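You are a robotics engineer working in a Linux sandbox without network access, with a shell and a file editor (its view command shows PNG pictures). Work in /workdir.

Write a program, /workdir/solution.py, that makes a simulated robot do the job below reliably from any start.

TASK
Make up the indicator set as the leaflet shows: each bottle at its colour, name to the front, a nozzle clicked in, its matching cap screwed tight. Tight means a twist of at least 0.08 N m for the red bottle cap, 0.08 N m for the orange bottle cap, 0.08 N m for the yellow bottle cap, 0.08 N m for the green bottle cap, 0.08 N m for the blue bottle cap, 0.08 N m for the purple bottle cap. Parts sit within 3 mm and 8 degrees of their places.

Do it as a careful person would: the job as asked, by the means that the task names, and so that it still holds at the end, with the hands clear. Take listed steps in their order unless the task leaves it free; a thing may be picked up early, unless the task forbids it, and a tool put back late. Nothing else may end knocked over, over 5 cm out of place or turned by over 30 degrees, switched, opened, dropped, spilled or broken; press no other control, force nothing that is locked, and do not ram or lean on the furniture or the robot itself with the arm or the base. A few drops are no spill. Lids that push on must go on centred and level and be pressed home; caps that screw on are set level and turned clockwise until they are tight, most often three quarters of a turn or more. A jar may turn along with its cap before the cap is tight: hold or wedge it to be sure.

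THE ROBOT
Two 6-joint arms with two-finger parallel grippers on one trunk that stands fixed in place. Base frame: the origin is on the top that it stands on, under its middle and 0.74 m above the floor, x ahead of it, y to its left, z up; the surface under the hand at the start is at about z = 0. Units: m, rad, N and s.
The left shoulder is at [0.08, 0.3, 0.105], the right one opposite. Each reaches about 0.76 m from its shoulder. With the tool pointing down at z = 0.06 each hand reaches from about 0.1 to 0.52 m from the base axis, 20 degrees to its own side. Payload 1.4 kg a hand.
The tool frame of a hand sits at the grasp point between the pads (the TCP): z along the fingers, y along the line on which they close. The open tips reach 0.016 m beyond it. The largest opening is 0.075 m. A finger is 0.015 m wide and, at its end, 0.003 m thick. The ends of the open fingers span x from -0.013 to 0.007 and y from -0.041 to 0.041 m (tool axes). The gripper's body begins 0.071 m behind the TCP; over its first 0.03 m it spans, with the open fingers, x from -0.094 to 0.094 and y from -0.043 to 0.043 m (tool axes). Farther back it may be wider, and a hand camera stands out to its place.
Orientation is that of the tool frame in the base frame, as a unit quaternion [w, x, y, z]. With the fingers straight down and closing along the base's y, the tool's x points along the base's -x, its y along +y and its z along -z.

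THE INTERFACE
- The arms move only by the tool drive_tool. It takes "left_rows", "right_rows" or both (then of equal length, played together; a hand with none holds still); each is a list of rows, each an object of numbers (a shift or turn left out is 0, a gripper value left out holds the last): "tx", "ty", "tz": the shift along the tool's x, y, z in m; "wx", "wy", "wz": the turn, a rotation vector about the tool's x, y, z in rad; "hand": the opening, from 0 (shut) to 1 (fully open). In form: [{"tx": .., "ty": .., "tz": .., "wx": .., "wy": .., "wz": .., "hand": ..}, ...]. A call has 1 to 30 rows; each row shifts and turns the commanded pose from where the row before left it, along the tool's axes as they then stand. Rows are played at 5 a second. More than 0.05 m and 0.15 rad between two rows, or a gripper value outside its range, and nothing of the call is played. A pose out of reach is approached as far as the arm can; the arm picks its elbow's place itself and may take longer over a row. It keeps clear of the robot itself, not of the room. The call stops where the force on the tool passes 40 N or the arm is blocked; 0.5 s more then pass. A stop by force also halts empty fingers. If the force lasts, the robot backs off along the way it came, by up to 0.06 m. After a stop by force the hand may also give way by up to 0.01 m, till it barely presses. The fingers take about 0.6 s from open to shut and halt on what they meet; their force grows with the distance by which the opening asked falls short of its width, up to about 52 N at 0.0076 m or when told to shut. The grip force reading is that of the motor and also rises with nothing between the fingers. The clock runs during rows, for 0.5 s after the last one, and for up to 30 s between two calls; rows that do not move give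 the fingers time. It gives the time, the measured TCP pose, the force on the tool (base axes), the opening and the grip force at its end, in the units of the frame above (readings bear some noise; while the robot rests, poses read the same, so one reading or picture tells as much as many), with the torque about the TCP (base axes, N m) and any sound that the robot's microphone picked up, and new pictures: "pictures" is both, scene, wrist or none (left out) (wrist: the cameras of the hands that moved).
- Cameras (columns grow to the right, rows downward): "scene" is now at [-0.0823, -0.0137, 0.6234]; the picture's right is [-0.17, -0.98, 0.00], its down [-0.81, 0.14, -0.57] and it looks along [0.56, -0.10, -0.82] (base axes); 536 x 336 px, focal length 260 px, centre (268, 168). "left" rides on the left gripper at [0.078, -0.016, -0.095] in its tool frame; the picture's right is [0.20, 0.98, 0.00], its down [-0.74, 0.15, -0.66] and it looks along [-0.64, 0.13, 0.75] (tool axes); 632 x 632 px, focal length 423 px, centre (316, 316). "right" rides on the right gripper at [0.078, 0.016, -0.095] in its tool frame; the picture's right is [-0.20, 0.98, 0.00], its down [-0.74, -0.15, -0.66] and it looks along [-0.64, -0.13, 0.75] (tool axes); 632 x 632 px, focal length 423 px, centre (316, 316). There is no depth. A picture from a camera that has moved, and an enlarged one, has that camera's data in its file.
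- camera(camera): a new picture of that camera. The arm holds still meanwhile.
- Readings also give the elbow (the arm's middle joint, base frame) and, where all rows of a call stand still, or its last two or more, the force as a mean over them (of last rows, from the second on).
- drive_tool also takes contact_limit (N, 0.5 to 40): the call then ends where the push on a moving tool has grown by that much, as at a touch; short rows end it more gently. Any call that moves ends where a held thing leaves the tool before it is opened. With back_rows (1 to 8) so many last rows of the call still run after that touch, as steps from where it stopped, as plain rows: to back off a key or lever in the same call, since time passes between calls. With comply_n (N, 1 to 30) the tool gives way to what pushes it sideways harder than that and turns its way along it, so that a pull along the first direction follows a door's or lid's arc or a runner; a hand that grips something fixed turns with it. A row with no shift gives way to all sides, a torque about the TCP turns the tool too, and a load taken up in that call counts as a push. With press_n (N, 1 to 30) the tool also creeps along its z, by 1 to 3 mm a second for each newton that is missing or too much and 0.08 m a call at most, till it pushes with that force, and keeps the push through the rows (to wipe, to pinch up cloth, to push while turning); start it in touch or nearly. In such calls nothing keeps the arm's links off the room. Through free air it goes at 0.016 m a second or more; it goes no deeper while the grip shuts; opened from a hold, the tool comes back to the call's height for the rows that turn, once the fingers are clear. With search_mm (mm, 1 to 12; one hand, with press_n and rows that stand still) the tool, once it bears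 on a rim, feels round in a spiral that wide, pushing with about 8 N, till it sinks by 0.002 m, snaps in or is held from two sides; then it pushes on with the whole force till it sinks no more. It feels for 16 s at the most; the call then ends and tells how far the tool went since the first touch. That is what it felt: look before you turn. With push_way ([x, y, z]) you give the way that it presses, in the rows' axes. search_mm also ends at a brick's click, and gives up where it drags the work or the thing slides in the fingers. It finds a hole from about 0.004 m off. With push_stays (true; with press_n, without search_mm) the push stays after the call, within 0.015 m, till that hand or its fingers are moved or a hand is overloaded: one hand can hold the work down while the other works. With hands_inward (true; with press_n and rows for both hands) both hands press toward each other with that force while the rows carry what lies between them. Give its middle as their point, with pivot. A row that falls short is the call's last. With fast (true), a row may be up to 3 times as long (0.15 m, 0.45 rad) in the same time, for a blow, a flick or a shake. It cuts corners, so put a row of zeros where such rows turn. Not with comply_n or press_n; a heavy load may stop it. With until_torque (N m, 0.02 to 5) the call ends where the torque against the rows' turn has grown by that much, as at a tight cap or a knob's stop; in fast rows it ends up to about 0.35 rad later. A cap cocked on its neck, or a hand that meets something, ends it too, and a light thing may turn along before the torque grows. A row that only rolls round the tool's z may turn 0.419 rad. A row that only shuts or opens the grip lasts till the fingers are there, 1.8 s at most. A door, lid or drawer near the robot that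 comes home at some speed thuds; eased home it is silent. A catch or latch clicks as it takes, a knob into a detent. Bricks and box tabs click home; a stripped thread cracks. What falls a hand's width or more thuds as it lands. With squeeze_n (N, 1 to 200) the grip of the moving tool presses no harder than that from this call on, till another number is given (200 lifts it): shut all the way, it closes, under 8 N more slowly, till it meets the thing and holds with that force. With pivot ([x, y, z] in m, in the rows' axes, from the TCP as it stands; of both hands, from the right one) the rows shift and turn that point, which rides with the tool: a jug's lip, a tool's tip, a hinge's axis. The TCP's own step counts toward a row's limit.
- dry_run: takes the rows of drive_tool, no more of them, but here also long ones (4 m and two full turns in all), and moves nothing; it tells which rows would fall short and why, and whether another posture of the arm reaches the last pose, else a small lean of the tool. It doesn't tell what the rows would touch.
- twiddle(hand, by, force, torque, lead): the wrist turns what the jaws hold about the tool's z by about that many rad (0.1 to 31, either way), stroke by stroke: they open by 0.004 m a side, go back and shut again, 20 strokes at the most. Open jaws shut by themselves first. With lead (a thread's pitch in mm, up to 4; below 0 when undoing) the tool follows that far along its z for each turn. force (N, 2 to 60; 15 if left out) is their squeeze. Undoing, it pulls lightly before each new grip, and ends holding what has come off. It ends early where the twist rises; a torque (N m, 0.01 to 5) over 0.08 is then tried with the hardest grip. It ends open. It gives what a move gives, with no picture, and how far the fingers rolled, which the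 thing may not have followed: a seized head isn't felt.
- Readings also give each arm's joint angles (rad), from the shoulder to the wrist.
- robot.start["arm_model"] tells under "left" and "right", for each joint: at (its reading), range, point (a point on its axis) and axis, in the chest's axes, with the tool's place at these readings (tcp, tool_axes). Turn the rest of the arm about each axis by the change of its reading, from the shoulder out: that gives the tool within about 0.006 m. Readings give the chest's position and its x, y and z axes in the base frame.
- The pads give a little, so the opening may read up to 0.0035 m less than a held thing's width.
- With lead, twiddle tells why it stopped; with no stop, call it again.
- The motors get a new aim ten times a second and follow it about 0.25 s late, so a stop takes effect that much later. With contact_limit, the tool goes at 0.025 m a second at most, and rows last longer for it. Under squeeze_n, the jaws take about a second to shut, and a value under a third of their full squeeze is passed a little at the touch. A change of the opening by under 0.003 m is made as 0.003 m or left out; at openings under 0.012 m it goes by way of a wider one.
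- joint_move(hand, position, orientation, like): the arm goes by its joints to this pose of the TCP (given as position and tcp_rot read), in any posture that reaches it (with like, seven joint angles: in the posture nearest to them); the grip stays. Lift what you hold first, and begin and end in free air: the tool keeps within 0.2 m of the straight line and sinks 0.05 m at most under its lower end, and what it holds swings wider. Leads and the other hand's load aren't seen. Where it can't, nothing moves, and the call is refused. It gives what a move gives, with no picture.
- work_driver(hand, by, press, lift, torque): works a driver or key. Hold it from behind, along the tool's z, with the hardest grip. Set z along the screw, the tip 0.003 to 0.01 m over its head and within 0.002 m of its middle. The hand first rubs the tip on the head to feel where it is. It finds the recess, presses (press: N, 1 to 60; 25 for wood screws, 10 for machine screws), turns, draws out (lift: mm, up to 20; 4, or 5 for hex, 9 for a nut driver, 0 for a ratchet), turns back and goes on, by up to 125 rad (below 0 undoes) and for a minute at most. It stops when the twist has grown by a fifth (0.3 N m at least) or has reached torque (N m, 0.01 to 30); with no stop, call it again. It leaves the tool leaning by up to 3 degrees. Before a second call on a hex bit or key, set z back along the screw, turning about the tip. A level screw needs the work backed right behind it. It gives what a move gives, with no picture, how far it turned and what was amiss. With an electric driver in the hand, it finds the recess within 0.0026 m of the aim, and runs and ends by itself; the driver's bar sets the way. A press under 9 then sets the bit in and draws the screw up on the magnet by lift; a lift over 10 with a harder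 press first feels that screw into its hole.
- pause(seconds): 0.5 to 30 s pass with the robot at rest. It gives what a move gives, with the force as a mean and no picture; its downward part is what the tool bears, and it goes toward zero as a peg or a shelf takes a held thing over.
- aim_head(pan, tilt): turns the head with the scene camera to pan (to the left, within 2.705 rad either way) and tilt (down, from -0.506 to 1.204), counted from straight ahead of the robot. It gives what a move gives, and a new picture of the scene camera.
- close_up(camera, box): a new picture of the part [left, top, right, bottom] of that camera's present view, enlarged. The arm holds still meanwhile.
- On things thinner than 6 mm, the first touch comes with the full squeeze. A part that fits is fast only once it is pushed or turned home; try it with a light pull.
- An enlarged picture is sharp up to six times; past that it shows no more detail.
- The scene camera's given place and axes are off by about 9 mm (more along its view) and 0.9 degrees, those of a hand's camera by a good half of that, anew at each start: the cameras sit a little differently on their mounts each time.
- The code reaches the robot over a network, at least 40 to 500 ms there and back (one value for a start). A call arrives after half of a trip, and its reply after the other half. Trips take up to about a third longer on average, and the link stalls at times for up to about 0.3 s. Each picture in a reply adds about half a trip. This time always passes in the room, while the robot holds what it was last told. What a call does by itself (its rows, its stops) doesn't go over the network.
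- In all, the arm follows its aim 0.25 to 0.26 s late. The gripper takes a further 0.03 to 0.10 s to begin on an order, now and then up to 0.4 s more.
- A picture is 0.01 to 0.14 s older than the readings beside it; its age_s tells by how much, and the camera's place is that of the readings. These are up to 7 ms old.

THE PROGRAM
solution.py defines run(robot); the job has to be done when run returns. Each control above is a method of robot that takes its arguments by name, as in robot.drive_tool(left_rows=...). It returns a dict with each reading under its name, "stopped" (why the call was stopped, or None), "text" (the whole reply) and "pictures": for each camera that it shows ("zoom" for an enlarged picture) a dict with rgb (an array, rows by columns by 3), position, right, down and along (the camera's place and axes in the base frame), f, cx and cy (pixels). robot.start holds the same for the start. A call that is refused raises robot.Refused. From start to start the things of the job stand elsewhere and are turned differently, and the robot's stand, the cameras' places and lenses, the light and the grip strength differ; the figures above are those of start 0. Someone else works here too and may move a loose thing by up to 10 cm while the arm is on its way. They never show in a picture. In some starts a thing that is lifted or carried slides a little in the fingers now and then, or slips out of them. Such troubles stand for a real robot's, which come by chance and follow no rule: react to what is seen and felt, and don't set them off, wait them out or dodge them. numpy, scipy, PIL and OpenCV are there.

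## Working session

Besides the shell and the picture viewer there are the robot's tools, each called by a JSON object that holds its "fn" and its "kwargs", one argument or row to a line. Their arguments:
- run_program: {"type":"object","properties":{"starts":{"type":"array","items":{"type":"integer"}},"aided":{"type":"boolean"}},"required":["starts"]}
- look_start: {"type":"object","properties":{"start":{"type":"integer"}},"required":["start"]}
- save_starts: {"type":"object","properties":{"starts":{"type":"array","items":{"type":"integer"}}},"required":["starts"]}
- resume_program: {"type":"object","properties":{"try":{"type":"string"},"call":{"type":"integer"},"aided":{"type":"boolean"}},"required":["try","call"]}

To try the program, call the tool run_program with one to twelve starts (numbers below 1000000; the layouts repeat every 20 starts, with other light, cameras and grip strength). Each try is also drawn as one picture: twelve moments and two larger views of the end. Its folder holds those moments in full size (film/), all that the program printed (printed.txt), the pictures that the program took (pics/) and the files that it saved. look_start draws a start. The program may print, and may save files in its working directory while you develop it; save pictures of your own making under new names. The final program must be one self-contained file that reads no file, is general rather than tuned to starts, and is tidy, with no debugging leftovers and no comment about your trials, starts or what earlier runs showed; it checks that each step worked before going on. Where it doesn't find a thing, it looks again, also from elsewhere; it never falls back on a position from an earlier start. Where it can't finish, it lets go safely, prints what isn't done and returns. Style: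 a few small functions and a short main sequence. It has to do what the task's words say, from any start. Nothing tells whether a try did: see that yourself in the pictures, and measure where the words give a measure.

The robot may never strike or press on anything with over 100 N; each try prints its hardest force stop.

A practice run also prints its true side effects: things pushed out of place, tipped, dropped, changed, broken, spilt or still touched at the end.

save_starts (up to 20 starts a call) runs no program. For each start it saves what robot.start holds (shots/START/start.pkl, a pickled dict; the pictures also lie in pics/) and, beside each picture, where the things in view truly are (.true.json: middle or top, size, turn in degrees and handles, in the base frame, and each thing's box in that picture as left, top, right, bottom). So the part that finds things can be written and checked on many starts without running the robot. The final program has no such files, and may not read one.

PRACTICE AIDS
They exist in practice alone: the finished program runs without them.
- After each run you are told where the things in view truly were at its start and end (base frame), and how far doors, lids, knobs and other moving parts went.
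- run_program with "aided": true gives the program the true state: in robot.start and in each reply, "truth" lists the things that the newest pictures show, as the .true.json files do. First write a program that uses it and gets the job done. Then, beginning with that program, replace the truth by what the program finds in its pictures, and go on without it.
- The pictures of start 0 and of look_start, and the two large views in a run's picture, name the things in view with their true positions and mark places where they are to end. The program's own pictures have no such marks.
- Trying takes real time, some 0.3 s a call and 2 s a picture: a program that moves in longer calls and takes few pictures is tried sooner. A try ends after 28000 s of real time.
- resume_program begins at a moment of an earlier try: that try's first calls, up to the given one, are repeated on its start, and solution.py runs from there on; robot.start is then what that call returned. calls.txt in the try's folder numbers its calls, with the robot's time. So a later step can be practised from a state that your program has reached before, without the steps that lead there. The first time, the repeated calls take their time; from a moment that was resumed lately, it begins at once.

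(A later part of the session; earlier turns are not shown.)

{"fn": "run_program", "kwargs": {
  "starts": [0,1,2,3],
  "aided": true
}}

```text
start 0: the program ran to its end; ended at 11 s after 18 calls; force stops 0; side effects: none; picture: runs/015_start0/film.png
truly, at the start (base frame, m): red dropper bottle middle [0.351, 0.166, 0.038], turned -161.0 degrees; orange dropper bottle middle [0.151, 0.127, 0.038], turned -91.0 degrees; yellow dropper bottle middle [0.416, 0.215, 0.038], turned -77.0 degrees; green dropper bottle middle [0.165, 0.272, 0.038], turned -65.0 degrees; blue dropper bottle middle [0.467, 0.047, 0.038], turned -82.0 degrees; purple dropper bottle middle [0.284, 0.093, 0.038], turned -66.0 degrees; red bottle cap middle [0.176, -0.466, 0.02], turned -98.0 degrees; dropper nozzle middle [0.331, -0.188, 0.024], turned -93.0 degrees; dropper nozzle middle [0.328, -0.233, 0.024], turned -93.0 degrees; dropper nozzle middle [0.326, -0.278, 0.024], turned -93.0 degrees; dropper nozzle middle [0.324, -0.323, 0.024], turned -93.0 degrees; purple bottle cap middle [0.369, -0.417, 0.013], turned 86.0 degrees; leaflet middle [0.516, -0.205, 0.133], turned -93.0 degrees; nozzle block middle [0.33, -0.21, 0.008], turned -93.0 degrees
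truly, at the end (base frame, m): red dropper bottle middle [0.351, 0.166, 0.038], turned -161.0 degrees; orange dropper bottle middle [0.151, 0.127, 0.038], turned -91.0 degrees; yellow dropper bottle middle [0.416, 0.215, 0.038], turned -77.0 degrees; green dropper bottle middle [0.165, 0.272, 0.038], turned -65.0 degrees; blue dropper bottle middle [0.467, 0.047, 0.038], turned -82.0 degrees; purple dropper bottle middle [0.284, 0.093, 0.038], turned -66.0 degrees; orange bottle cap middle [0.319, -0.453, 0.02], turned -86.0 degrees; dropper nozzle middle [0.331, -0.188, 0.024], turned -93.0 degrees; yellow bottle cap middle [0.14, -0.32, 0.02], turned -95.0 degrees; dropper nozzle middle [0.328, -0.233, 0.024], turned -93.0 degrees; green bottle cap middle [0.317, -0.505, 0.013], turned -24.0 degrees; dropper nozzle middle [0.326, -0.278, 0.024], turned -93.0 degrees; blue bottle cap middle [0.242, -0.415, 0.02], turned -122.0 degrees; dropper nozzle middle [0.324, -0.323, 0.024], turned -93.0 degrees; purple bottle cap middle [0.369, -0.417, 0.013], turned 86.0 degrees; nozzle block middle [0.33, -0.21, 0.008], turned -93.0 degrees
calls 18 clock 11.0 real 21 cpu 2

start 1: the program ran to its end; ended at 19 s after 18 calls; force stops 0; side effects: none; picture: runs/015_start1/film.png
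truly, at the start (base frame, m): red dropper bottle middle [0.52, 0.228, 0.038], turned -146.0 degrees; orange dropper bottle middle [0.287, 0.195, 0.038], turned -122.0 degrees; yellow dropper bottle middle [0.375, 0.367, 0.038], turned 67.0 degrees; green dropper bottle middle [0.276, 0.354, 0.038], turned -95.0 degrees; blue dropper bottle middle [0.376, 0.237, 0.038], turned -60.0 degrees; purple dropper bottle middle [0.294, 0.301, 0.038], turned -91.0 degrees; orange bottle cap middle [0.452, -0.351, 0.02], turned -98.0 degrees; yellow bottle cap middle [0.23, -0.255, 0.02], turned -106.0 degrees; green bottle cap middle [0.369, -0.459, 0.02], turned -65.0 degrees; blue bottle cap middle [0.316, -0.365, 0.02], turned -59.0 degrees; dropper nozzle middle [0.416, -0.227, 0.008], turned -43.0 degrees; purple bottle cap middle [0.276, -0.3, 0.02], turned -73.0 degrees; leaflet middle [0.569, -0.035, 0.133], turned -94.0 degrees; nozzle block middle [0.402, -0.004, 0.008], turned -87.0 degrees
truly, at the end (base frame, m): red dropper bottle middle [0.52, 0.228, 0.038], turned -146.0 degrees; orange dropper bottle middle [0.287, 0.195, 0.038], turned -122.0 degrees; yellow dropper bottle middle [0.375, 0.367, 0.038], turned 67.0 degrees; green dropper bottle middle [0.276, 0.354, 0.038], turned -95.0 degrees; blue dropper bottle middle [0.376, 0.237, 0.038], turned -60.0 degrees; purple dropper bottle middle [0.294, 0.301, 0.038], turned -91.0 degrees; dropper nozzle middle [0.396, 0.108, 0.024], turned -87.0 degrees; red bottle cap middle [0.249, -0.424, 0.02], turned -118.0 degrees; orange bottle cap middle [0.452, -0.351, 0.02], turned -98.0 degrees; yellow bottle cap middle [0.23, -0.255, 0.02], turned -106.0 degrees; green bottle cap middle [0.369, -0.459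, 0.02], turned -65.0 degrees; blue bottle cap middle [0.316, -0.365, 0.02], turned -59.0 degrees; dropper nozzle middle [0.416, -0.227, 0.008], turned -43.0 degrees; purple bottle cap middle [0.276, -0.3, 0.02], turned -73.0 degrees; nozzle block middle [0.402, -0.004, 0.008], turned -87.0 degrees; leaflet middle [0.569, -0.035, 0.133], turned -94.0 degrees
calls 18 clock 18.6 real 28 cpu 1

start 2: the program ran to its end; ended at 17 s after 18 calls; force stops 0; side effects: none; picture: runs/015_start2/film.png
truly, at the start (base frame, m): red dropper bottle middle [0.528, 0.238, 0.038], turned -87.0 degrees; orange dropper bottle middle [0.265, 0.215, 0.038], turned -134.0 degrees; yellow dropper bottle middle [0.485, 0.334, 0.038], turned 31.0 degrees; green dropper bottle middle [0.311, 0.337, 0.038], turned -68.0 degrees; blue dropper bottle middle [0.409, 0.199, 0.038], turned -96.0 degrees; purple dropper bottle middle [0.199, 0.215, 0.038], turned 167.0 degrees; orange bottle cap middle [0.423, -0.381, 0.02], turned -61.0 degrees; yellow bottle cap middle [0.21, -0.297, 0.02], turned -102.0 degrees; blue bottle cap middle [0.197, -0.35, 0.02], turned -74.0 degrees; dropper nozzle middle [0.329, -0.169, 0.008], turned -33.0 degrees; purple bottle cap middle [0.383, -0.272, 0.02], turned -56.0 degrees; leaflet middle [0.551, -0.07, 0.133], turned -93.0 degrees; nozzle block middle [0.361, -0.029, 0.008], turned -98.0 degrees
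truly, at the end (base frame, m): red dropper bottle middle [0.528, 0.238, 0.038], turned -87.0 degrees; orange dropper bottle middle [0.265, 0.215, 0.038], turned -134.0 degrees; yellow dropper bottle middle [0.485, 0.334, 0.038], turned 31.0 degrees; green dropper bottle middle [0.311, 0.337, 0.038], turned -68.0 degrees; blue dropper bottle middle [0.409, 0.199, 0.038], turned -96.0 degrees; purple dropper bottle middle [0.199, 0.215, 0.038], turned 167.0 degrees; red bottle cap middle [0.194, -0.452, 0.013], turned -19.0 degrees; orange bottle cap middle [0.423, -0.381, 0.02], turned -61.0 degrees; yellow bottle cap middle [0.21, -0.297, 0.02], turned -102.0 degrees; green bottle cap middle [0.288, -0.506, 0.02], turned -97.0 degrees; blue bottle cap middle [0.197, -0.35, 0.02], turned -74.0 degrees; dropper nozzle middle [0.329, -0.169, 0.008], turned -33.0 degrees; purple bottle cap middle [0.383, -0.272, 0.02], turned -56.0 degrees; nozzle block middle [0.361, -0.029, 0.008], turned -98.0 degrees; leaflet middle [0.551, -0.07, 0.133], turned -93.0 degrees
calls 18 clock 16.1 real 26 cpu 2

start 3: the program ran to its end; ended at 13 s after 18 calls; force stops 0; side effects: none; picture: runs/015_start3/film.png
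truly, at the start (base frame, m): red dropper bottle middle [0.367, 0.215, 0.038], turned -99.0 degrees; orange dropper bottle middle [0.248, 0.148, 0.038], turned 143.0 degrees; yellow dropper bottle middle [0.451, 0.322, 0.038], turned -64.0 degrees; green dropper bottle middle [0.182, 0.239, 0.038], turned -88.0 degrees; blue dropper bottle middle [0.51, 0.08, 0.038], turned 134.0 degrees; purple dropper bottle middle [0.363, 0.109, 0.038], turned -68.0 degrees; orange bottle cap middle [0.392, -0.451, 0.013], turned 121.0 degrees; yellow bottle cap middle [0.232, -0.308, 0.02], turned -106.0 degrees; dropper nozzle middle [0.409, -0.176, 0.024], turned -91.0 degrees; green bottle cap middle [0.47, -0.506, 0.02], turned -116.0 degrees; dropper nozzle middle [0.409, -0.221, 0.024], turned -91.0 degrees; blue bottle cap middle [0.303, -0.41, 0.013], turned -173.0 degrees; dropper nozzle middle [0.408, -0.266, 0.024], turned -91.0 degrees; purple bottle cap middle [0.421, -0.343, 0.02], turned -115.0 degrees; leaflet middle [0.562, -0.238, 0.133], turned -87.0 degrees; nozzle block middle [0.41, -0.154, 0.008], turned -91.0 degrees
truly, at the end (base frame, m): red dropper bottle middle [0.367, 0.215, 0.038], turned -99.0 degrees; orange dropper bottle middle [0.248, 0.148, 0.038], turned 143.0 degrees; yellow dropper bottle middle [0.451, 0.322, 0.038], turned -64.0 degrees; green dropper bottle middle [0.182, 0.239, 0.038], turned -88.0 degrees; blue dropper bottle middle [0.51, 0.08, 0.038], turned 134.0 degrees; purple dropper bottle middle [0.363, 0.109, 0.038], turned -68.0 degrees; red bottle cap middle [0.25, -0.427, 0.02], turned -66.0 degrees; orange bottle cap middle [0.392, -0.451, 0.013], turned 121.0 degrees; yellow bottle cap middle [0.232, -0.308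, 0.02], turned -106.0 degrees; dropper nozzle middle [0.409, -0.176, 0.024], turned -91.0 degrees; green bottle cap middle [0.47, -0.506, 0.02], turned -116.0 degrees; dropper nozzle middle [0.409, -0.221, 0.024], turned -91.0 degrees; blue bottle cap middle [0.303, -0.41, 0.013], turned -173.0 degrees; dropper nozzle middle [0.408, -0.266, 0.024], turned -91.0 degrees; purple bottle cap middle [0.421, -0.343, 0.02], turned -115.0 degrees; nozzle block middle [0.41, -0.154, 0.008], turned -91.0 degrees
calls 18 clock 12.9 real 24 cpu 2
```

```bash
cd /workdir; ls runs; tail -3 runs/015*/log.txt | cut -c1-200
```

```text
002_start5
003_start5
004_start5
005_start5
006_start5
007_start5
008_start5
009_start5
010_start5
011_start5
012_start5
013_start5
014_start5
015_start0
015_start1
015_start2
015_start3tail: option used in invalid context -- 3
```

{"fn": "run_program", "kwargs": {
  "starts": [4,5,6,7,8,9,10,11],
  "aided": true
}}

```text
start 4: the program ran to its end; ended at 17 s after 18 calls; force stops 0; side effects: none; picture: runs/016_start4/film.png
truly, at the start (base frame, m): red dropper bottle middle [0.462, 0.232, 0.038], turned -84.0 degrees; orange dropper bottle middle [0.254, 0.213, 0.038], turned -93.0 degrees; yellow dropper bottle middle [0.377, 0.348, 0.038], turned -62.0 degrees; green dropper bottle middle [0.266, 0.402, 0.038], turned 66.0 degrees; blue dropper bottle middle [0.312, 0.202, 0.038], turned -84.0 degrees; purple dropper bottle middle [0.353, 0.29, 0.038], turned -114.0 degrees; dropper nozzle middle [0.399, 0.097, 0.008], turned 159.0 degrees; dropper nozzle middle [0.4, 0.005, 0.024], turned -90.0 degrees; orange bottle cap middle [0.411, -0.386, 0.02], turned -94.0 degrees; dropper nozzle middle [0.4, -0.04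, 0.024], turned -90.0 degrees; yellow bottle cap middle [0.279, -0.307, 0.013], turned -129.0 degrees; dropper nozzle middle [0.4, -0.085, 0.024], turned -90.0 degrees; dropper nozzle middle [0.4, -0.13, 0.024], turned -90.0 degrees; dropper nozzle middle [0.396, -0.218, 0.008], turned -40.0 degrees; purple bottle cap middle [0.34, -0.272, 0.02], turned -85.0 degrees; leaflet middle [0.554, -0.141, 0.133], turned -90.0 degrees
truly, at the end (base frame, m): red dropper bottle middle [0.462, 0.232, 0.038], turned -84.0 degrees; orange dropper bottle middle [0.254, 0.213, 0.038], turned -93.0 degrees; yellow dropper bottle middle [0.377, 0.348, 0.038], turned -62.0 degrees; green dropper bottle middle [0.266, 0.402, 0.038], turned 66.0 degrees; blue dropper bottle middle [0.312, 0.202, 0.038], turned -84.0 degrees; purple dropper bottle middle [0.353, 0.29, 0.038], turned -114.0 degrees; dropper nozzle middle [0.399, 0.097, 0.008], turned 159.0 degrees; red bottle cap middle [0.192, -0.456, 0.02], turned -53.0 degrees; dropper nozzle middle [0.4, 0.005, 0.024], turned -90.0 degrees; orange bottle cap middle [0.411, -0.386, 0.02], turned -94.0 degrees; dropper nozzle middle [0.4, -0.04, 0.024], turned -90.0 degrees; yellow bottle cap middle [0.279, -0.307, 0.013], turned -129.0 degrees; dropper nozzle middle [0.4, -0.085, 0.024], turned -90.0 degrees; green bottle cap middle [0.406, -0.507, 0.02], turned -101.0 degrees; dropper nozzle middle [0.4, -0.13, 0.024], turned -90.0 degrees; blue bottle cap middle [0.286, -0.441, 0.013], turned 23.0 degrees
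calls 18 clock 16.3 real 27 cpu 2

start 5: the program ran to its end; ended at 18 s after 18 calls; force stops 0; side effects: none; picture: runs/016_start5/film.png
truly, at the start (base frame, m): red dropper bottle middle [0.453, 0.331, 0.038], turned -72.0 degrees; orange dropper bottle middle [0.194, 0.173, 0.038], turned -63.0 degrees; yellow dropper bottle middle [0.303, 0.449, 0.038], turned -76.0 degrees; green dropper bottle middle [0.216, 0.347, 0.038], turned -49.0 degrees; blue dropper bottle middle [0.376, 0.157, 0.038], turned -85.0 degrees; purple dropper bottle middle [0.418, 0.236, 0.038], turned -66.0 degrees; red bottle cap middle [0.27, -0.391, 0.02], turned -61.0 degrees; orange bottle cap middle [0.496, -0.278, 0.013], turned -120.0 degrees; yellow bottle cap middle [0.205, -0.29, 0.02], turned -110.0 degrees; green bottle cap middle [0.4, -0.37, 0.02], turned -82.0 degrees; blue bottle cap middle [0.252, -0.332, 0.02], turned -69.0 degrees; dropper nozzle middle [0.41, -0.168, 0.007], turned -123.0 degrees; purple bottle cap middle [0.353, -0.251, 0.013], turned 97.0 degrees; nozzle block middle [0.417, -0.017, 0.008], turned -89.0 degrees; leaflet middle [0.584, 0.053, 0.133], turned -99.0 degrees; blue test lead middle [0.25, -0.684, 0.003]
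truly, at the end (base frame, m): red dropper bottle middle [0.453, 0.331, 0.038], turned -72.0 degrees; orange dropper bottle middle [0.194, 0.173, 0.038], turned -63.0 degrees; yellow dropper bottle middle [0.303, 0.449, 0.038], turned -76.0 degrees; green dropper bottle middle [0.216, 0.347, 0.038], turned -49.0 degrees; blue dropper bottle middle [0.376, 0.157, 0.038], turned -85.0 degrees; purple dropper bottle middle [0.418, 0.236, 0.038], turned -66.0 degrees; dropper nozzle middle [0.415, 0.096, 0.024], turned -89.0 degrees; red bottle cap middle [0.27, -0.391, 0.02], turned -61.0 degrees; orange bottle cap middle [0.496, -0.278, 0.013], turned -120.0 degrees; yellow bottle cap middle [0.205, -0.29, 0.02], turned -110.0 degrees; green bottle cap middle [0.4, -0.37, 0.02], turned -82.0 degrees; blue bottle cap middle [0.252, -0.332, 0.02], turned -69.0 degrees; dropper nozzle middle [0.41, -0.168, 0.007], turned -123.0 degrees; purple bottle cap middle [0.353, -0.251, 0.013], turned 97.0 degrees; nozzle block middle [0.417, -0.017, 0.008], turned -89.0 degrees; leaflet middle [0.584, 0.053, 0.133], turned -99.0 degrees
calls 18 clock 17.0 real 19 cpu 2

start 6: the program ran to its end; ended at 21 s after 18 calls; force stops 0; side effects: none; picture: runs/016_start6/film.png
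truly, at the start (base frame, m): red dropper bottle middle [0.482, 0.264, 0.038], turned -52.0 degrees; orange dropper bottle middle [0.331, 0.195, 0.038], turned -155.0 degrees; yellow dropper bottle middle [0.39, 0.368, 0.038], turned 65.0 degrees; green dropper bottle middle [0.424, 0.281, 0.038], turned -77.0 degrees; blue dropper bottle middle [0.396, 0.189, 0.038], turned -26.0 degrees; purple dropper bottle middle [0.324, 0.257, 0.038], turned -94.0 degrees; red bottle cap middle [0.248, -0.382, 0.02], turned -122.0 degrees; orange bottle cap middle [0.308, -0.459, 0.02], turned -69.0 degrees; yellow bottle cap middle [0.331, -0.31, 0.02], turned -59.0 degrees; green bottle cap middle [0.385, -0.459, 0.02], turned -85.0 degrees; blue bottle cap middle [0.333, -0.366, 0.02], turned -70.0 degrees; dropper nozzle middle [0.394, -0.246, 0.008], turned -4.0 degrees; purple bottle cap middle [0.38, -0.316, 0.013], turned -99.0 degrees; nozzle block middle [0.348, 0.017, 0.008], turned -90.0 degrees; leaflet middle [0.571, -0.015, 0.133], turned -82.0 degrees
truly, at the end (base frame, m): red dropper bottle middle [0.482, 0.264, 0.038], turned -52.0 degrees; orange dropper bottle middle [0.331, 0.195, 0.038], turned -155.0 degrees; yellow dropper bottle middle [0.39, 0.368, 0.038], turned 65.0 degrees; green dropper bottle middle [0.424, 0.281, 0.038], turned -77.0 degrees; blue dropper bottle middle [0.396, 0.189, 0.038], turned -26.0 degrees; purple dropper bottle middle [0.324, 0.257, 0.038], turned -94.0 degrees; dropper nozzle middle [0.348, 0.129, 0.024], turned -90.0 degrees; red bottle cap middle [0.248, -0.382, 0.02], turned -122.0 degrees; orange bottle cap middle [0.308, -0.459, 0.02], turned -69.0 degrees; yellow bottle cap middle [0.331, -0.31, 0.02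], turned -59.0 degrees; green bottle cap middle [0.385, -0.459, 0.02], turned -85.0 degrees; blue bottle cap middle [0.333, -0.366, 0.02], turned -70.0 degrees; dropper nozzle middle [0.394, -0.246, 0.008], turned -4.0 degrees; purple bottle cap middle [0.38, -0.316, 0.013], turned -99.0 degrees; nozzle block middle [0.348, 0.017, 0.008], turned -90.0 degrees; leaflet middle [0.571, -0.015, 0.133], turned -82.0 degrees
calls 18 clock 19.7 real 28 cpu 2

start 7: the program ran to its end; ended at 12 s after 18 calls; force stops 0; side effects: none; picture: runs/016_start7/film.png
truly, at the start (base frame, m): red dropper bottle middle [0.45, 0.276, 0.038], turned -101.0 degrees; orange dropper bottle middle [0.347, 0.161, 0.038], turned -104.0 degrees; yellow dropper bottle middle [0.371, 0.379, 0.038], turned -64.0 degrees; green dropper bottle middle [0.311, 0.321, 0.038], turned -99.0 degrees; blue dropper bottle middle [0.404, 0.169, 0.038], turned -81.0 degrees; purple dropper bottle middle [0.353, 0.244, 0.038], turned 56.0 degrees; orange bottle cap middle [0.27, -0.331, 0.02], turned -79.0 degrees; yellow bottle cap middle [0.21, -0.348, 0.02], turned -68.0 degrees; green bottle cap middle [0.474, -0.419, 0.02], turned -90.0 degrees; blue bottle cap middle [0.238, -0.28, 0.02], turned -50.0 degrees; dropper nozzle middle [0.353, -0.162, 0.024], turned -84.0 degrees; purple bottle cap middle [0.338, -0.316, 0.02], turned -122.0 degrees; nozzle block middle [0.343, -0.05, 0.008], turned -84.0 degrees; leaflet middle [0.6, 0.01, 0.133], turned -91.0 degrees
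truly, at the end (base frame, m): red dropper bottle middle [0.45, 0.276, 0.038], turned -101.0 degrees; orange dropper bottle middle [0.347, 0.161, 0.038], turned -104.0 degrees; yellow dropper bottle middle [0.371, 0.379, 0.038], turned -64.0 degrees; green dropper bottle middle [0.311, 0.321, 0.038], turned -99.0 degrees; blue dropper bottle middle [0.404, 0.169, 0.038], turned -81.0 degrees; purple dropper bottle middle [0.353, 0.244, 0.038], turned 56.0 degrees; dropper nozzle middle [0.402, 0.095, 0.008], turned 136.0 degrees; red bottle cap middle [0.327, -0.487, 0.013], turned -175.0 degrees; orange bottle cap middle [0.27, -0.331, 0.02], turned -79.0 degrees; yellow bottle cap middle [0.21, -0.348, 0.02], turned -68.0 degrees; green bottle cap middle [0.474, -0.419, 0.02], turned -90.0 degrees; blue bottle cap middle [0.238, -0.28, 0.02], turned -50.0 degrees; dropper nozzle middle [0.353, -0.162, 0.024], turned -84.0 degrees; purple bottle cap middle [0.338, -0.316, 0.02], turned -122.0 degrees; nozzle block middle [0.343, -0.05, 0.008], turned -84.0 degrees; leaflet middle [0.6, 0.01, 0.133], turned -91.0 degrees
calls 18 clock 11.8 real 15 cpu 2

start 8: the program ran to its end; ended at 12 s after 18 calls; force stops 0; side effects: none; picture: runs/016_start8/film.png
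truly, at the start (base frame, m): red dropper bottle middle [0.505, 0.169, 0.038], turned -69.0 degrees; orange dropper bottle middle [0.193, 0.09, 0.038], turned -114.0 degrees; yellow dropper bottle middle [0.274, 0.393, 0.038], turned -97.0 degrees; green dropper bottle middle [0.202, 0.322, 0.038], turned -67.0 degrees; blue dropper bottle middle [0.369, 0.248, 0.038], turned -104.0 degrees; purple dropper bottle middle [0.229, 0.244, 0.038], turned -102.0 degrees; orange bottle cap middle [0.431, -0.408, 0.02], turned -97.0 degrees; yellow bottle cap middle [0.21, -0.328, 0.02], turned -120.0 degrees; blue bottle cap middle [0.283, -0.305, 0.02], turned -110.0 degrees; dropper nozzle middle [0.401, -0.222, 0.008], turned 15.0 degrees; purple bottle cap middle [0.428, -0.322, 0.02], turned -77.0 degrees; leaflet middle [0.582, -0.16, 0.133], turned -93.0 degrees; nozzle block middle [0.333, -0.07, 0.008], turned -89.0 degrees
truly, at the end (base frame, m): red dropper bottle middle [0.505, 0.169, 0.038], turned -69.0 degrees; orange dropper bottle middle [0.193, 0.09, 0.038], turned -114.0 degrees; yellow dropper bottle middle [0.274, 0.393, 0.038], turned -97.0 degrees; green dropper bottle middle [0.202, 0.322, 0.038], turned -67.0 degrees; blue dropper bottle middle [0.369, 0.248, 0.038], turned -104.0 degrees; purple dropper bottle middle [0.229, 0.244, 0.038], turned -102.0 degrees; red bottle cap middle [0.248, -0.454, 0.02], turned -81.0 degrees; orange bottle cap middle [0.431, -0.408, 0.02], turned -97.0 degrees; yellow bottle cap middle [0.21, -0.328, 0.02], turned -120.0 degrees; green bottle cap middle [0.316, -0.528, 0.02], turned -70.0 degrees; blue bottle cap middle [0.283, -0.305, 0.02], turned -110.0 degrees; dropper nozzle middle [0.401, -0.222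, 0.008], turned 15.0 degrees; purple bottle cap middle [0.428, -0.322, 0.02], turned -77.0 degrees; nozzle block middle [0.333, -0.07, 0.008], turned -89.0 degrees; leaflet middle [0.582, -0.16, 0.133], turned -93.0 degrees; blue test lead middle [0.25, -0.734, 0.003]
calls 18 clock 11.8 real 15 cpu 1

start 9: the program ran to its end; ended at 19 s after 18 calls; force stops 0; side effects: none; picture: runs/016_start9/film.png
truly, at the start (base frame, m): red dropper bottle middle [0.464, 0.23, 0.038], turned -89.0 degrees; orange dropper bottle middle [0.188, 0.157, 0.038], turned -75.0 degrees; yellow dropper bottle middle [0.462, 0.153, 0.038], turned 50.0 degrees; green dropper bottle middle [0.257, 0.184, 0.038], turned 32.0 degrees; blue dropper bottle middle [0.365, 0.149, 0.038], turned -83.0 degrees; purple dropper bottle middle [0.203, 0.097, 0.038], turned -84.0 degrees; red bottle cap middle [0.295, -0.566, 0.013], turned -51.0 degrees; orange bottle cap middle [0.347, -0.322, 0.02], turned -126.0 degrees; yellow bottle cap middle [0.281, -0.381, 0.013], turned -140.0 degrees; green bottle cap middle [0.413, -0.474, 0.02], turned -110.0 degrees; dropper nozzle middle [0.449, -0.145, 0.024], turned -68.0 degrees; purple bottle cap middle [0.376, -0.405, 0.02], turned -90.0 degrees; leaflet middle [0.6, -0.161, 0.133], turned -89.0 degrees; nozzle block middle [0.406, -0.041, 0.008], turned -68.0 degrees
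truly, at the end (base frame, m): red dropper bottle middle [0.464, 0.23, 0.038], turned -89.0 degrees; orange dropper bottle middle [0.188, 0.157, 0.038], turned -75.0 degrees; yellow dropper bottle middle [0.462, 0.153, 0.038], turned 50.0 degrees; green dropper bottle middle [0.257, 0.184, 0.038], turned 32.0 degrees; blue dropper bottle middle [0.365, 0.149, 0.038], turned -83.0 degrees; purple dropper bottle middle [0.203, 0.097, 0.038], turned -84.0 degrees; red bottle cap middle [0.295, -0.566, 0.013], turned -51.0 degrees; orange bottle cap middle [0.347, -0.322, 0.02], turned -126.0 degrees; yellow bottle cap middle [0.281, -0.381, 0.013], turned -140.0 degrees; green bottle cap middle [0.413, -0.474, 0.02], turned -110.0 degrees; blue bottle cap middle [0.256, -0.501, 0.013], turned 0.0 degrees; dropper nozzle middle [0.449, -0.145, 0.024], turned -68.0 degrees; purple bottle cap middle [0.376, -0.405, 0.02], turned -90.0 degrees; nozzle block middle [0.406, -0.041, 0.008], turned -68.0 degrees; leaflet middle [0.6, -0.161, 0.133], turned -89.0 degrees
calls 18 clock 17.8 real 19 cpu 1

start 10: the program ran to its end; ended at 12 s after 18 calls; force stops 0; side effects: none; picture: runs/016_start10/film.png
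truly, at the start (base frame, m): red dropper bottle middle [0.354, 0.223, 0.038], turned 130.0 degrees; orange dropper bottle middle [0.182, 0.183, 0.038], turned -73.0 degrees; yellow dropper bottle middle [0.4, 0.283, 0.038], turned -86.0 degrees; green dropper bottle middle [0.222, 0.279, 0.038], turned -90.0 degrees; blue dropper bottle middle [0.317, 0.154, 0.038], turned -112.0 degrees; purple dropper bottle middle [0.255, 0.224, 0.038], turned -93.0 degrees; dropper nozzle middle [0.377, 0.081, 0.008], turned -35.0 degrees; red bottle cap middle [0.143, -0.527, 0.02], turned -71.0 degrees; dropper nozzle middle [0.346, 0.007, 0.024], turned -107.0 degrees; orange bottle cap middle [0.49, -0.302, 0.02], turned -68.0 degrees; dropper nozzle middle [0.332, -0.036, 0.024], turned -107.0 degrees; yellow bottle cap middle [0.167, -0.237, 0.02], turned -90.0 degrees; green bottle cap middle [0.418, -0.382, 0.013], turned 140.0 degrees; blue bottle cap middle [0.155, -0.451, 0.013], turned 118.0 degrees; dropper nozzle middle [0.344, -0.261, 0.008], turned -171.0 degrees; purple bottle cap middle [0.26, -0.395, 0.02], turned -116.0 degrees
truly, at the end (base frame, m): red dropper bottle middle [0.354, 0.223, 0.038], turned 130.0 degrees; orange dropper bottle middle [0.182, 0.183, 0.038], turned -73.0 degrees; yellow dropper bottle middle [0.4, 0.283, 0.038], turned -86.0 degrees; green dropper bottle middle [0.222, 0.279, 0.038], turned -90.0 degrees; blue dropper bottle middle [0.317, 0.154, 0.038], turned -112.0 degrees; purple dropper bottle middle [0.255, 0.224, 0.038], turned -93.0 degrees; dropper nozzle middle [0.377, 0.081, 0.008], turned -35.0 degrees; dropper nozzle middle [0.346, 0.007, 0.024], turned -107.0 degrees; orange bottle cap middle [0.49, -0.302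, 0.02], turned -68.0 degrees; dropper nozzle middle [0.332, -0.036, 0.024], turned -107.0 degrees; yellow bottle cap middle [0.167, -0.237, 0.02], turned -90.0 degrees; green bottle cap middle [0.418, -0.382, 0.013], turned 140.0 degrees; dropper nozzle middle [0.344, -0.261, 0.008], turned -171.0 degrees; purple bottle cap middle [0.26, -0.395, 0.02], turned -116.0 degrees; nozzle block middle [0.325, -0.057, 0.008], turned -107.0 degrees; leaflet middle [0.519, -0.004, 0.133], turned -93.0 degrees
calls 18 clock 11.7 real 22 cpu 2

start 11: the program ran to its end; ended at 12 s after 18 calls; force stops 0; side effects: none; picture: runs/016_start11/film.png
truly, at the start (base frame, m): red dropper bottle middle [0.329, 0.333, 0.038], turned -117.0 degrees; orange dropper bottle middle [0.271, 0.239, 0.038], turned -19.0 degrees; blue dropper bottle middle [0.353, 0.223, 0.038], turned -69.0 degrees; purple dropper bottle middle [0.154, 0.215, 0.038], turned -109.0 degrees; dropper nozzle middle [0.372, 0.162, 0.024], turned -96.0 degrees; orange bottle cap middle [0.253, -0.389, 0.013], turned -3.0 degrees; yellow bottle cap middle [0.228, -0.282, 0.013], turned 104.0 degrees; green bottle cap middle [0.321, -0.378, 0.02], turned -120.0 degrees; blue bottle cap middle [0.175, -0.253, 0.02], turned -61.0 degrees; purple bottle cap middle [0.335, -0.271, 0.02], turned -64.0 degrees; nozzle block middle [0.361, 0.05, 0.008], turned -96.0 degrees; leaflet middle [0.52, -0.003, 0.133], turned -93.0 degrees
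truly, at the end (base frame, m): red dropper bottle middle [0.329, 0.333, 0.038], turned -117.0 degrees; orange dropper bottle middle [0.271, 0.239, 0.038], turned -19.0 degrees; yellow dropper bottle middle [0.301, 0.444, 0.038], turned 63.0 degrees; green dropper bottle middle [0.161, 0.367, 0.038], turned -91.0 degrees; blue dropper bottle middle [0.353, 0.223, 0.038], turned -69.0 degrees; purple dropper bottle middle [0.154, 0.215, 0.038], turned -109.0 degrees; dropper nozzle middle [0.372, 0.162, 0.024], turned -96.0 degrees; red bottle cap middle [0.275, -0.441, 0.013], turned 162.0 degrees; dropper nozzle middle [0.368, 0.117, 0.024], turned -96.0 degrees; orange bottle cap middle [0.253, -0.389, 0.013], turned -3.0 degrees; yellow bottle cap middle [0.228, -0.282, 0.013], turned 104.0 degrees; green bottle cap middle [0.321, -0.378, 0.02], turned -120.0 degrees; blue bottle cap middle [0.175, -0.253, 0.02], turned -61.0 degrees; purple bottle cap middle [0.335, -0.271, 0.02], turned -64.0 degrees; nozzle block middle [0.361, 0.05, 0.008], turned -96.0 degrees; leaflet middle [0.52, -0.003, 0.133], turned -93.0 degrees
calls 18 clock 11.5 real 22 cpu 2
```

{"fn": "run_program", "kwargs": {
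  "starts": [12,13,14,15,16,17,18,19],
  "aided": true
}}

```text
start 12: the program ran to its end; ended at 12 s after 18 calls; force stops 0; side effects: none; picture: runs/017_start12/film.png
truly, at the start (base frame, m): red dropper bottle middle [0.404, 0.21, 0.038], turned -89.0 degrees; orange dropper bottle middle [0.2, 0.198, 0.038], turned 7.0 degrees; yellow dropper bottle middle [0.397, 0.268, 0.038], turned -139.0 degrees; green dropper bottle middle [0.305, 0.368, 0.038], turned -55.0 degrees; blue dropper bottle middle [0.298, 0.155, 0.038], turned 10.0 degrees; purple dropper bottle middle [0.177, 0.281, 0.038], turned -86.0 degrees; dropper nozzle middle [0.396, 0.041, 0.024], turned -107.0 degrees; orange bottle cap middle [0.417, -0.28, 0.02], turned -113.0 degrees; dropper nozzle middle [0.382, -0.002, 0.024], turned -107.0 degrees; yellow bottle cap middle [0.369, -0.226, 0.02], turned -128.0 degrees; dropper nozzle middle [0.369, -0.045, 0.024], turned -107.0 degrees; dropper nozzle middle [0.356, -0.088, 0.024], turned -107.0 degrees; blue bottle cap middle [0.268, -0.345, 0.02], turned -89.0 degrees; dropper nozzle middle [0.342, -0.131, 0.024], turned -107.0 degrees; purple bottle cap middle [0.321, -0.364, 0.02], turned -74.0 degrees; leaflet middle [0.556, -0.169, 0.133], turned -91.0 degrees
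truly, at the end (base frame, m): red dropper bottle middle [0.404, 0.21, 0.038], turned -89.0 degrees; orange dropper bottle middle [0.2, 0.198, 0.038], turned 7.0 degrees; yellow dropper bottle middle [0.397, 0.268, 0.038], turned -139.0 degrees; green dropper bottle middle [0.305, 0.368, 0.038], turned -55.0 degrees; blue dropper bottle middle [0.298, 0.155, 0.038], turned 10.0 degrees; purple dropper bottle middle [0.177, 0.281, 0.038], turned -86.0 degrees; dropper nozzle middle [0.409, 0.084, 0.024], turned -107.0 degrees; red bottle cap middle [0.224, -0.477, 0.02], turned -100.0 degrees; dropper nozzle middle [0.396, 0.041, 0.024], turned -107.0 degrees; orange bottle cap middle [0.417, -0.28, 0.02], turned -113.0 degrees; dropper nozzle middle [0.382, -0.002, 0.024], turned -107.0 degrees; yellow bottle cap middle [0.369, -0.226, 0.02], turned -128.0 degrees; dropper nozzle middle [0.369, -0.045, 0.024], turned -107.0 degrees; green bottle cap middle [0.273, -0.447, 0.02], turned -128.0 degrees; dropper nozzle middle [0.356, -0.088, 0.024], turned -107.0 degrees; blue bottle cap middle [0.268, -0.345, 0.02], turned -89.0 degrees
calls 18 clock 11.4 real 17 cpu 1

start 13: the program ran to its end; ended at 15 s after 18 calls; force stops 0; side effects: none; picture: runs/017_start13/film.png
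truly, at the start (base frame, m): red dropper bottle middle [0.271, 0.19, 0.038], turned -97.0 degrees; orange dropper bottle middle [0.208, 0.175, 0.038], turned 11.0 degrees; yellow dropper bottle middle [0.5, 0.331, 0.038], turned -123.0 degrees; green dropper bottle middle [0.349, 0.367, 0.038], turned 155.0 degrees; blue dropper bottle middle [0.46, 0.198, 0.038], turned -108.0 degrees; purple dropper bottle middle [0.391, 0.209, 0.038], turned -62.0 degrees; dropper nozzle middle [0.412, 0.137, 0.008], turned 51.0 degrees; red bottle cap middle [0.238, -0.333, 0.02], turned -65.0 degrees; orange bottle cap middle [0.478, -0.366, 0.02], turned -95.0 degrees; yellow bottle cap middle [0.439, -0.216, 0.013], turned -92.0 degrees; green bottle cap middle [0.41, -0.366, 0.013], turned -31.0 degrees; blue bottle cap middle [0.362, -0.429, 0.02], turned -85.0 degrees; dropper nozzle middle [0.341, -0.216, 0.024], turned -94.0 degrees; purple bottle cap middle [0.324, -0.344, 0.02], turned -93.0 degrees; nozzle block middle [0.348, -0.103, 0.008], turned -94.0 degrees; leaflet middle [0.606, -0.07, 0.133], turned -88.0 degrees
truly, at the end (base frame, m): red dropper bottle middle [0.271, 0.19, 0.038], turned -97.0 degrees; orange dropper bottle middle [0.208, 0.175, 0.038], turned 11.0 degrees; yellow dropper bottle middle [0.5, 0.331, 0.038], turned -123.0 degrees; green dropper bottle middle [0.349, 0.367, 0.038], turned 155.0 degrees; blue dropper bottle middle [0.46, 0.198, 0.038], turned -108.0 degrees; purple dropper bottle middle [0.391, 0.209, 0.038], turned -62.0 degrees; dropper nozzle middle [0.412, 0.137, 0.008], turned 51.0 degrees; red bottle cap middle [0.238, -0.333, 0.02], turned -65.0 degrees; orange bottle cap middle [0.478, -0.366, 0.02], turned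 -95.0 degrees; yellow bottle cap middle [0.439, -0.216, 0.013], turned -92.0 degrees; green bottle cap middle [0.41, -0.366, 0.013], turned -31.0 degrees; dropper nozzle middle [0.344, -0.171, 0.024], turned -94.0 degrees; blue bottle cap middle [0.362, -0.429, 0.02], turned -85.0 degrees; dropper nozzle middle [0.341, -0.216, 0.024], turned -94.0 degrees; purple bottle cap middle [0.324, -0.344, 0.02], turned -93.0 degrees; nozzle block middle [0.348, -0.103, 0.008], turned -94.0 degrees
calls 18 clock 14.8 real 19 cpu 2

start 14: the program ran to its end; ended at 12 s after 18 calls; force stops 0; side effects: none; picture: runs/017_start14/film.png
truly, at the start (base frame, m): red dropper bottle middle [0.469, 0.277, 0.038], turned -59.0 degrees; orange dropper bottle middle [0.28, 0.16, 0.038], turned -103.0 degrees; yellow dropper bottle middle [0.398, 0.251, 0.038], turned -93.0 degrees; green dropper bottle middle [0.178, 0.228, 0.038], turned -91.0 degrees; blue dropper bottle middle [0.383, 0.162, 0.038], turned -10.0 degrees; purple dropper bottle middle [0.281, 0.22, 0.038], turned 70.0 degrees; orange bottle cap middle [0.48, -0.315, 0.02], turned -67.0 degrees; yellow bottle cap middle [0.198, -0.299, 0.02], turned -97.0 degrees; green bottle cap middle [0.411, -0.366, 0.013], turned 177.0 degrees; dropper nozzle middle [0.391, -0.155, 0.024], turned -77.0 degrees; blue bottle cap middle [0.354, -0.324, 0.02], turned -80.0 degrees; dropper nozzle middle [0.395, -0.269, 0.008], turned 143.0 degrees; purple bottle cap middle [0.264, -0.365, 0.02], turned -119.0 degrees; nozzle block middle [0.375, -0.09, 0.008], turned -77.0 degrees; leaflet middle [0.578, -0.029, 0.133], turned -81.0 degrees
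truly, at the end (base frame, m): red dropper bottle middle [0.469, 0.277, 0.038], turned -59.0 degrees; orange dropper bottle middle [0.28, 0.16, 0.038], turned -103.0 degrees; yellow dropper bottle middle [0.398, 0.251, 0.038], turned -93.0 degrees; green dropper bottle middle [0.178, 0.228, 0.038], turned -91.0 degrees; blue dropper bottle middle [0.383, 0.162, 0.038], turned -10.0 degrees; purple dropper bottle middle [0.281, 0.22, 0.038], turned 70.0 degrees; red bottle cap middle [0.228, -0.439, 0.02], turned -91.0 degrees; orange bottle cap middle [0.48, -0.315, 0.02], turned -67.0 degrees; yellow bottle cap middle [0.198, -0.299, 0.02], turned -97.0 degrees; green bottle cap middle [0.411, -0.366, 0.013], turned 177.0 degrees; dropper nozzle middle [0.391, -0.155, 0.024], turned -77.0 degrees; blue bottle cap middle [0.354, -0.324, 0.02], turned -80.0 degrees; dropper nozzle middle [0.395, -0.269, 0.008], turned 143.0 degrees; purple bottle cap middle [0.264, -0.365, 0.02], turned -119.0 degrees; nozzle block middle [0.375, -0.09, 0.008], turned -77.0 degrees
calls 18 clock 12.3 real 17 cpu 1

start 15: the program ran to its end; ended at 12 s after 18 calls; force stops 0; side effects: none; picture: runs/017_start15/film.png
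truly, at the start (base frame, m): red dropper bottle middle [0.454, 0.335, 0.038], turned -81.0 degrees; orange dropper bottle middle [0.324, 0.248, 0.038], turned -71.0 degrees; yellow dropper bottle middle [0.387, 0.335, 0.038], turned -60.0 degrees; green dropper bottle middle [0.217, 0.327, 0.038], turned -89.0 degrees; blue dropper bottle middle [0.391, 0.263, 0.038], turned -124.0 degrees; purple dropper bottle middle [0.265, 0.231, 0.038], turned -107.0 degrees; dropper nozzle middle [0.391, 0.17, 0.008], turned -111.0 degrees; orange bottle cap middle [0.499, -0.269, 0.02], turned -85.0 degrees; yellow bottle cap middle [0.251, -0.292, 0.02], turned -75.0 degrees; green bottle cap middle [0.443, -0.406, 0.013], turned 47.0 degrees; blue bottle cap middle [0.31, -0.296, 0.02], turned -72.0 degrees; purple bottle cap middle [0.395, -0.314, 0.02], turned -91.0 degrees; leaflet middle [0.561, 0.042, 0.133], turned -98.0 degrees; nozzle block middle [0.369, -0.004, 0.008], turned -90.0 degrees; blue test lead middle [0.25, -0.684, 0.003]
truly, at the end (base frame, m): red dropper bottle middle [0.454, 0.335, 0.038], turned -81.0 degrees; orange dropper bottle middle [0.324, 0.248, 0.038], turned -71.0 degrees; yellow dropper bottle middle [0.387, 0.335, 0.038], turned -60.0 degrees; green dropper bottle middle [0.217, 0.327, 0.038], turned -89.0 degrees; blue dropper bottle middle [0.391, 0.263, 0.038], turned -124.0 degrees; purple dropper bottle middle [0.265, 0.231, 0.038], turned -107.0 degrees; dropper nozzle middle [0.391, 0.17, 0.008], turned -111.0 degrees; red bottle cap middle [0.173, -0.388, 0.013], turned 157.0 degrees; orange bottle cap middle [0.499, -0.269, 0.02], turned -85.0 degrees; yellow bottle cap middle [0.251, -0.292, 0.02], turned -75.0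 degrees; green bottle cap middle [0.443, -0.406, 0.013], turned 47.0 degrees; blue bottle cap middle [0.31, -0.296, 0.02], turned -72.0 degrees; purple bottle cap middle [0.395, -0.314, 0.02], turned -91.0 degrees; nozzle block middle [0.369, -0.004, 0.008], turned -90.0 degrees; leaflet middle [0.561, 0.042, 0.133], turned -98.0 degrees; blue test lead middle [0.25, -0.684, 0.003]
calls 18 clock 12.2 real 17 cpu 1

start 16: the program ran to its end; ended at 17 s after 18 calls; force stops 0; side effects: none; picture: runs/017_start16/film.png
truly, at the start (base frame, m): red dropper bottle middle [0.368, 0.139, 0.038], turned -96.0 degrees; orange dropper bottle middle [0.262, 0.063, 0.038], turned -67.0 degrees; yellow dropper bottle middle [0.27, 0.297, 0.038], turned -95.0 degrees; green dropper bottle middle [0.128, 0.225, 0.038], turned -103.0 degrees; blue dropper bottle middle [0.353, 0.088, 0.038], turned 88.0 degrees; purple dropper bottle middle [0.229, 0.13, 0.038], turned 179.0 degrees; dropper nozzle middle [0.272, 0.0, 0.024], turned -91.0 degrees; orange bottle cap middle [0.325, -0.438, 0.02], turned -91.0 degrees; yellow bottle cap middle [0.217, -0.384, 0.02], turned -85.0 degrees; dropper nozzle middle [0.267, -0.18, 0.024], turned -91.0 degrees; blue bottle cap middle [0.208, -0.429, 0.013], turned -170.0 degrees; dropper nozzle middle [0.266, -0.225, 0.024], turned -91.0 degrees; purple bottle cap middle [0.296, -0.332, 0.02], turned -94.0 degrees; leaflet middle [0.45, -0.185, 0.133], turned -87.0 degrees; nozzle block middle [0.269, -0.113, 0.008], turned -91.0 degrees
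truly, at the end (base frame, m): red dropper bottle middle [0.368, 0.139, 0.038], turned -96.0 degrees; orange dropper bottle middle [0.262, 0.063, 0.038], turned -67.0 degrees; yellow dropper bottle middle [0.27, 0.297, 0.038], turned -95.0 degrees; green dropper bottle middle [0.128, 0.225, 0.038], turned -103.0 degrees; blue dropper bottle middle [0.353, 0.088, 0.038], turned 88.0 degrees; purple dropper bottle middle [0.229, 0.13, 0.038], turned 179.0 degrees; dropper nozzle middle [0.272, 0.0, 0.024], turned -91.0 degrees; orange bottle cap middle [0.325, -0.438, 0.02], turned -91.0 degrees; yellow bottle cap middle [0.217, -0.384, 0.02], turned -85.0 degrees; green bottle cap middle [0.165, -0.373, 0.013], turned -161.0 degrees; blue bottle cap middle [0.208, -0.429, 0.013], turned -170.0 degrees; dropper nozzle middle [0.266, -0.225, 0.024], turned -91.0 degrees; purple bottle cap middle [0.296, -0.332, 0.02], turned -94.0 degrees; leaflet middle [0.45, -0.185, 0.133], turned -87.0 degrees; nozzle block middle [0.269, -0.113, 0.008], turned -91.0 degrees
calls 18 clock 16.2 real 18 cpu 1

start 17: the program ran to its end; ended at 12 s after 18 calls; force stops 0; side effects: none; picture: runs/017_start17/film.png
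truly, at the start (base frame, m): red dropper bottle middle [0.349, 0.218, 0.038], turned -79.0 degrees; orange dropper bottle middle [0.258, 0.149, 0.038], turned -115.0 degrees; yellow dropper bottle middle [0.425, 0.298, 0.038], turned -78.0 degrees; green dropper bottle middle [0.171, 0.187, 0.038], turned -63.0 degrees; blue dropper bottle middle [0.363, 0.126, 0.038], turned 163.0 degrees; purple dropper bottle middle [0.276, 0.231, 0.038], turned -116.0 degrees; red bottle cap middle [0.412, -0.399, 0.013], turned -157.0 degrees; orange bottle cap middle [0.404, -0.456, 0.02], turned -75.0 degrees; yellow bottle cap middle [0.218, -0.348, 0.013], turned -7.0 degrees; dropper nozzle middle [0.351, -0.215, 0.024], turned -74.0 degrees; blue bottle cap middle [0.203, -0.475, 0.013], turned -149.0 degrees; dropper nozzle middle [0.363, -0.259, 0.024], turned -74.0 degrees; purple bottle cap middle [0.29, -0.367, 0.02], turned -112.0 degrees; nozzle block middle [0.332, -0.15, 0.008], turned -74.0 degrees; leaflet middle [0.52, -0.109, 0.133], turned -92.0 degrees
truly, at the end (base frame, m): red dropper bottle middle [0.349, 0.218, 0.038], turned -79.0 degrees; orange dropper bottle middle [0.258, 0.149, 0.038], turned -115.0 degrees; yellow dropper bottle middle [0.425, 0.298, 0.038], turned -78.0 degrees; green dropper bottle middle [0.171, 0.187, 0.038], turned -63.0 degrees; blue dropper bottle middle [0.363, 0.126, 0.038], turned 163.0 degrees; purple dropper bottle middle [0.276, 0.231, 0.038], turned -116.0 degrees; red bottle cap middle [0.412, -0.399, 0.013], turned -157.0 degrees; orange bottle cap middle [0.404, -0.456, 0.02], turned -75.0 degrees; yellow bottle cap middle [0.218, -0.348, 0.013], turned -7.0 degrees; dropper nozzle middle [0.338, -0.172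, 0.024], turned -74.0 degrees; green bottle cap middle [0.279, -0.517, 0.02], turned -123.0 degrees; dropper nozzle middle [0.351, -0.215, 0.024], turned -74.0 degrees; blue bottle cap middle [0.203, -0.475, 0.013], turned -149.0 degrees; dropper nozzle middle [0.363, -0.259, 0.024], turned -74.0 degrees; purple bottle cap middle [0.29, -0.367, 0.02], turned -112.0 degrees; nozzle block middle [0.332, -0.15, 0.008], turned -74.0 degrees
calls 18 clock 12.0 real 15 cpu 2

start 18: the program ran to its end; ended at 19 s after 18 calls; force stops 0; side effects: none; picture: runs/017_start18/film.png
truly, at the start (base frame, m): red dropper bottle middle [0.35, 0.371, 0.038], turned -79.0 degrees; orange dropper bottle middle [0.157, 0.245, 0.038], turned -87.0 degrees; yellow dropper bottle middle [0.426, 0.452, 0.038], turned -59.0 degrees; blue dropper bottle middle [0.372, 0.264, 0.038], turned -110.0 degrees; purple dropper bottle middle [0.287, 0.318, 0.038], turned -60.0 degrees; dropper nozzle middle [0.366, 0.165, 0.024], turned -90.0 degrees; red bottle cap middle [0.285, -0.401, 0.02], turned -122.0 degrees; orange bottle cap middle [0.485, -0.148, 0.02], turned -99.0 degrees; yellow bottle cap middle [0.277, -0.221, 0.013], turned 160.0 degrees; green bottle cap middle [0.424, -0.314, 0.02], turned -96.0 degrees; blue bottle cap middle [0.335, -0.276, 0.02], turned -57.0 degrees; dropper nozzle middle [0.352, -0.12, 0.008], turned 92.0 degrees; purple bottle cap middle [0.352, -0.2, 0.02], turned -72.0 degrees; leaflet middle [0.541, 0.122, 0.133], turned -87.0 degrees; nozzle block middle [0.367, 0.053, 0.008], turned -90.0 degrees; blue test lead middle [0.2, -0.634, 0.003]
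truly, at the end (base frame, m): red dropper bottle middle [0.35, 0.371, 0.038], turned -79.0 degrees; orange dropper bottle middle [0.157, 0.245, 0.038], turned -87.0 degrees; yellow dropper bottle middle [0.426, 0.452, 0.038], turned -59.0 degrees; green dropper bottle middle [0.257, 0.434, 0.038], turned -47.0 degrees; blue dropper bottle middle [0.372, 0.264, 0.038], turned -110.0 degrees; purple dropper bottle middle [0.287, 0.318, 0.038], turned -60.0 degrees; dropper nozzle middle [0.366, 0.165, 0.024], turned -90.0 degrees; red bottle cap middle [0.285, -0.401, 0.02], turned -122.0 degrees; dropper nozzle middle [0.366, 0.12, 0.024], turned -90.0 degrees; orange bottle cap middle [0.485, -0.148, 0.02], turned -99.0 degrees; yellow bottle cap middle [0.277, -0.221, 0.013], turned 160.0 degrees; green bottle cap middle [0.424, -0.314, 0.02], turned -96.0 degrees; blue bottle cap middle [0.335, -0.276, 0.02], turned -57.0 degrees; dropper nozzle middle [0.352, -0.12, 0.008], turned 92.0 degrees; purple bottle cap middle [0.352, -0.2, 0.02], turned -72.0 degrees; nozzle block middle [0.367, 0.053, 0.008], turned -90.0 degrees
calls 18 clock 18.5 real 20 cpu 2

start 19: the program ran to its end; ended at 11 s after 18 calls; force stops 0; side effects: none; picture: runs/017_start19/film.png
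truly, at the start (base frame, m): red dropper bottle middle [0.322, 0.255, 0.038], turned -63.0 degrees; orange dropper bottle middle [0.212, 0.17, 0.038], turned -174.0 degrees; yellow dropper bottle middle [0.452, 0.304, 0.038], turned -76.0 degrees; green dropper bottle middle [0.375, 0.328, 0.038], turned -95.0 degrees; blue dropper bottle middle [0.285, 0.153, 0.038], turned -129.0 degrees; purple dropper bottle middle [0.213, 0.229, 0.038], turned 27.0 degrees; dropper nozzle middle [0.346, 0.111, 0.008], turned 149.0 degrees; dropper nozzle middle [0.318, -0.025, 0.024], turned -99.0 degrees; orange bottle cap middle [0.322, -0.368, 0.013], turned 45.0 degrees; dropper nozzle middle [0.311, -0.069, 0.024], turned -99.0 degrees; yellow bottle cap middle [0.26, -0.308, 0.013], turned -152.0 degrees; dropper nozzle middle [0.304, -0.114, 0.024], turned -99.0 degrees; dropper nozzle middle [0.297, -0.158, 0.024], turned -99.0 degrees; blue bottle cap middle [0.23, -0.371, 0.02], turned -71.0 degrees; dropper nozzle middle [0.276, -0.242, 0.007], turned -130.0 degrees; purple bottle cap middle [0.314, -0.311, 0.02], turned -105.0 degrees
truly, at the end (base frame, m): red dropper bottle middle [0.322, 0.255, 0.038], turned -63.0 degrees; orange dropper bottle middle [0.212, 0.17, 0.038], turned -174.0 degrees; yellow dropper bottle middle [0.452, 0.304, 0.038], turned -76.0 degrees; green dropper bottle middle [0.375, 0.328, 0.038], turned -95.0 degrees; blue dropper bottle middle [0.285, 0.153, 0.038], turned -129.0 degrees; purple dropper bottle middle [0.213, 0.229, 0.038], turned 27.0 degrees; dropper nozzle middle [0.346, 0.111, 0.008], turned 149.0 degrees; red bottle cap middle [0.217, -0.456, 0.02], turned -115.0 degrees; dropper nozzle middle [0.318, -0.025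, 0.024], turned -99.0 degrees; orange bottle cap middle [0.322, -0.368, 0.013], turned 45.0 degrees; dropper nozzle middle [0.311, -0.069, 0.024], turned -99.0 degrees; yellow bottle cap middle [0.26, -0.308, 0.013], turned -152.0 degrees; dropper nozzle middle [0.304, -0.114, 0.024], turned -99.0 degrees; green bottle cap middle [0.301, -0.465, 0.02], turned -112.0 degrees; dropper nozzle middle [0.297, -0.158, 0.024], turned -99.0 degrees; blue bottle cap middle [0.23, -0.371, 0.02], turned -71.0 degrees
calls 18 clock 11.0 real 18 cpu 1
```

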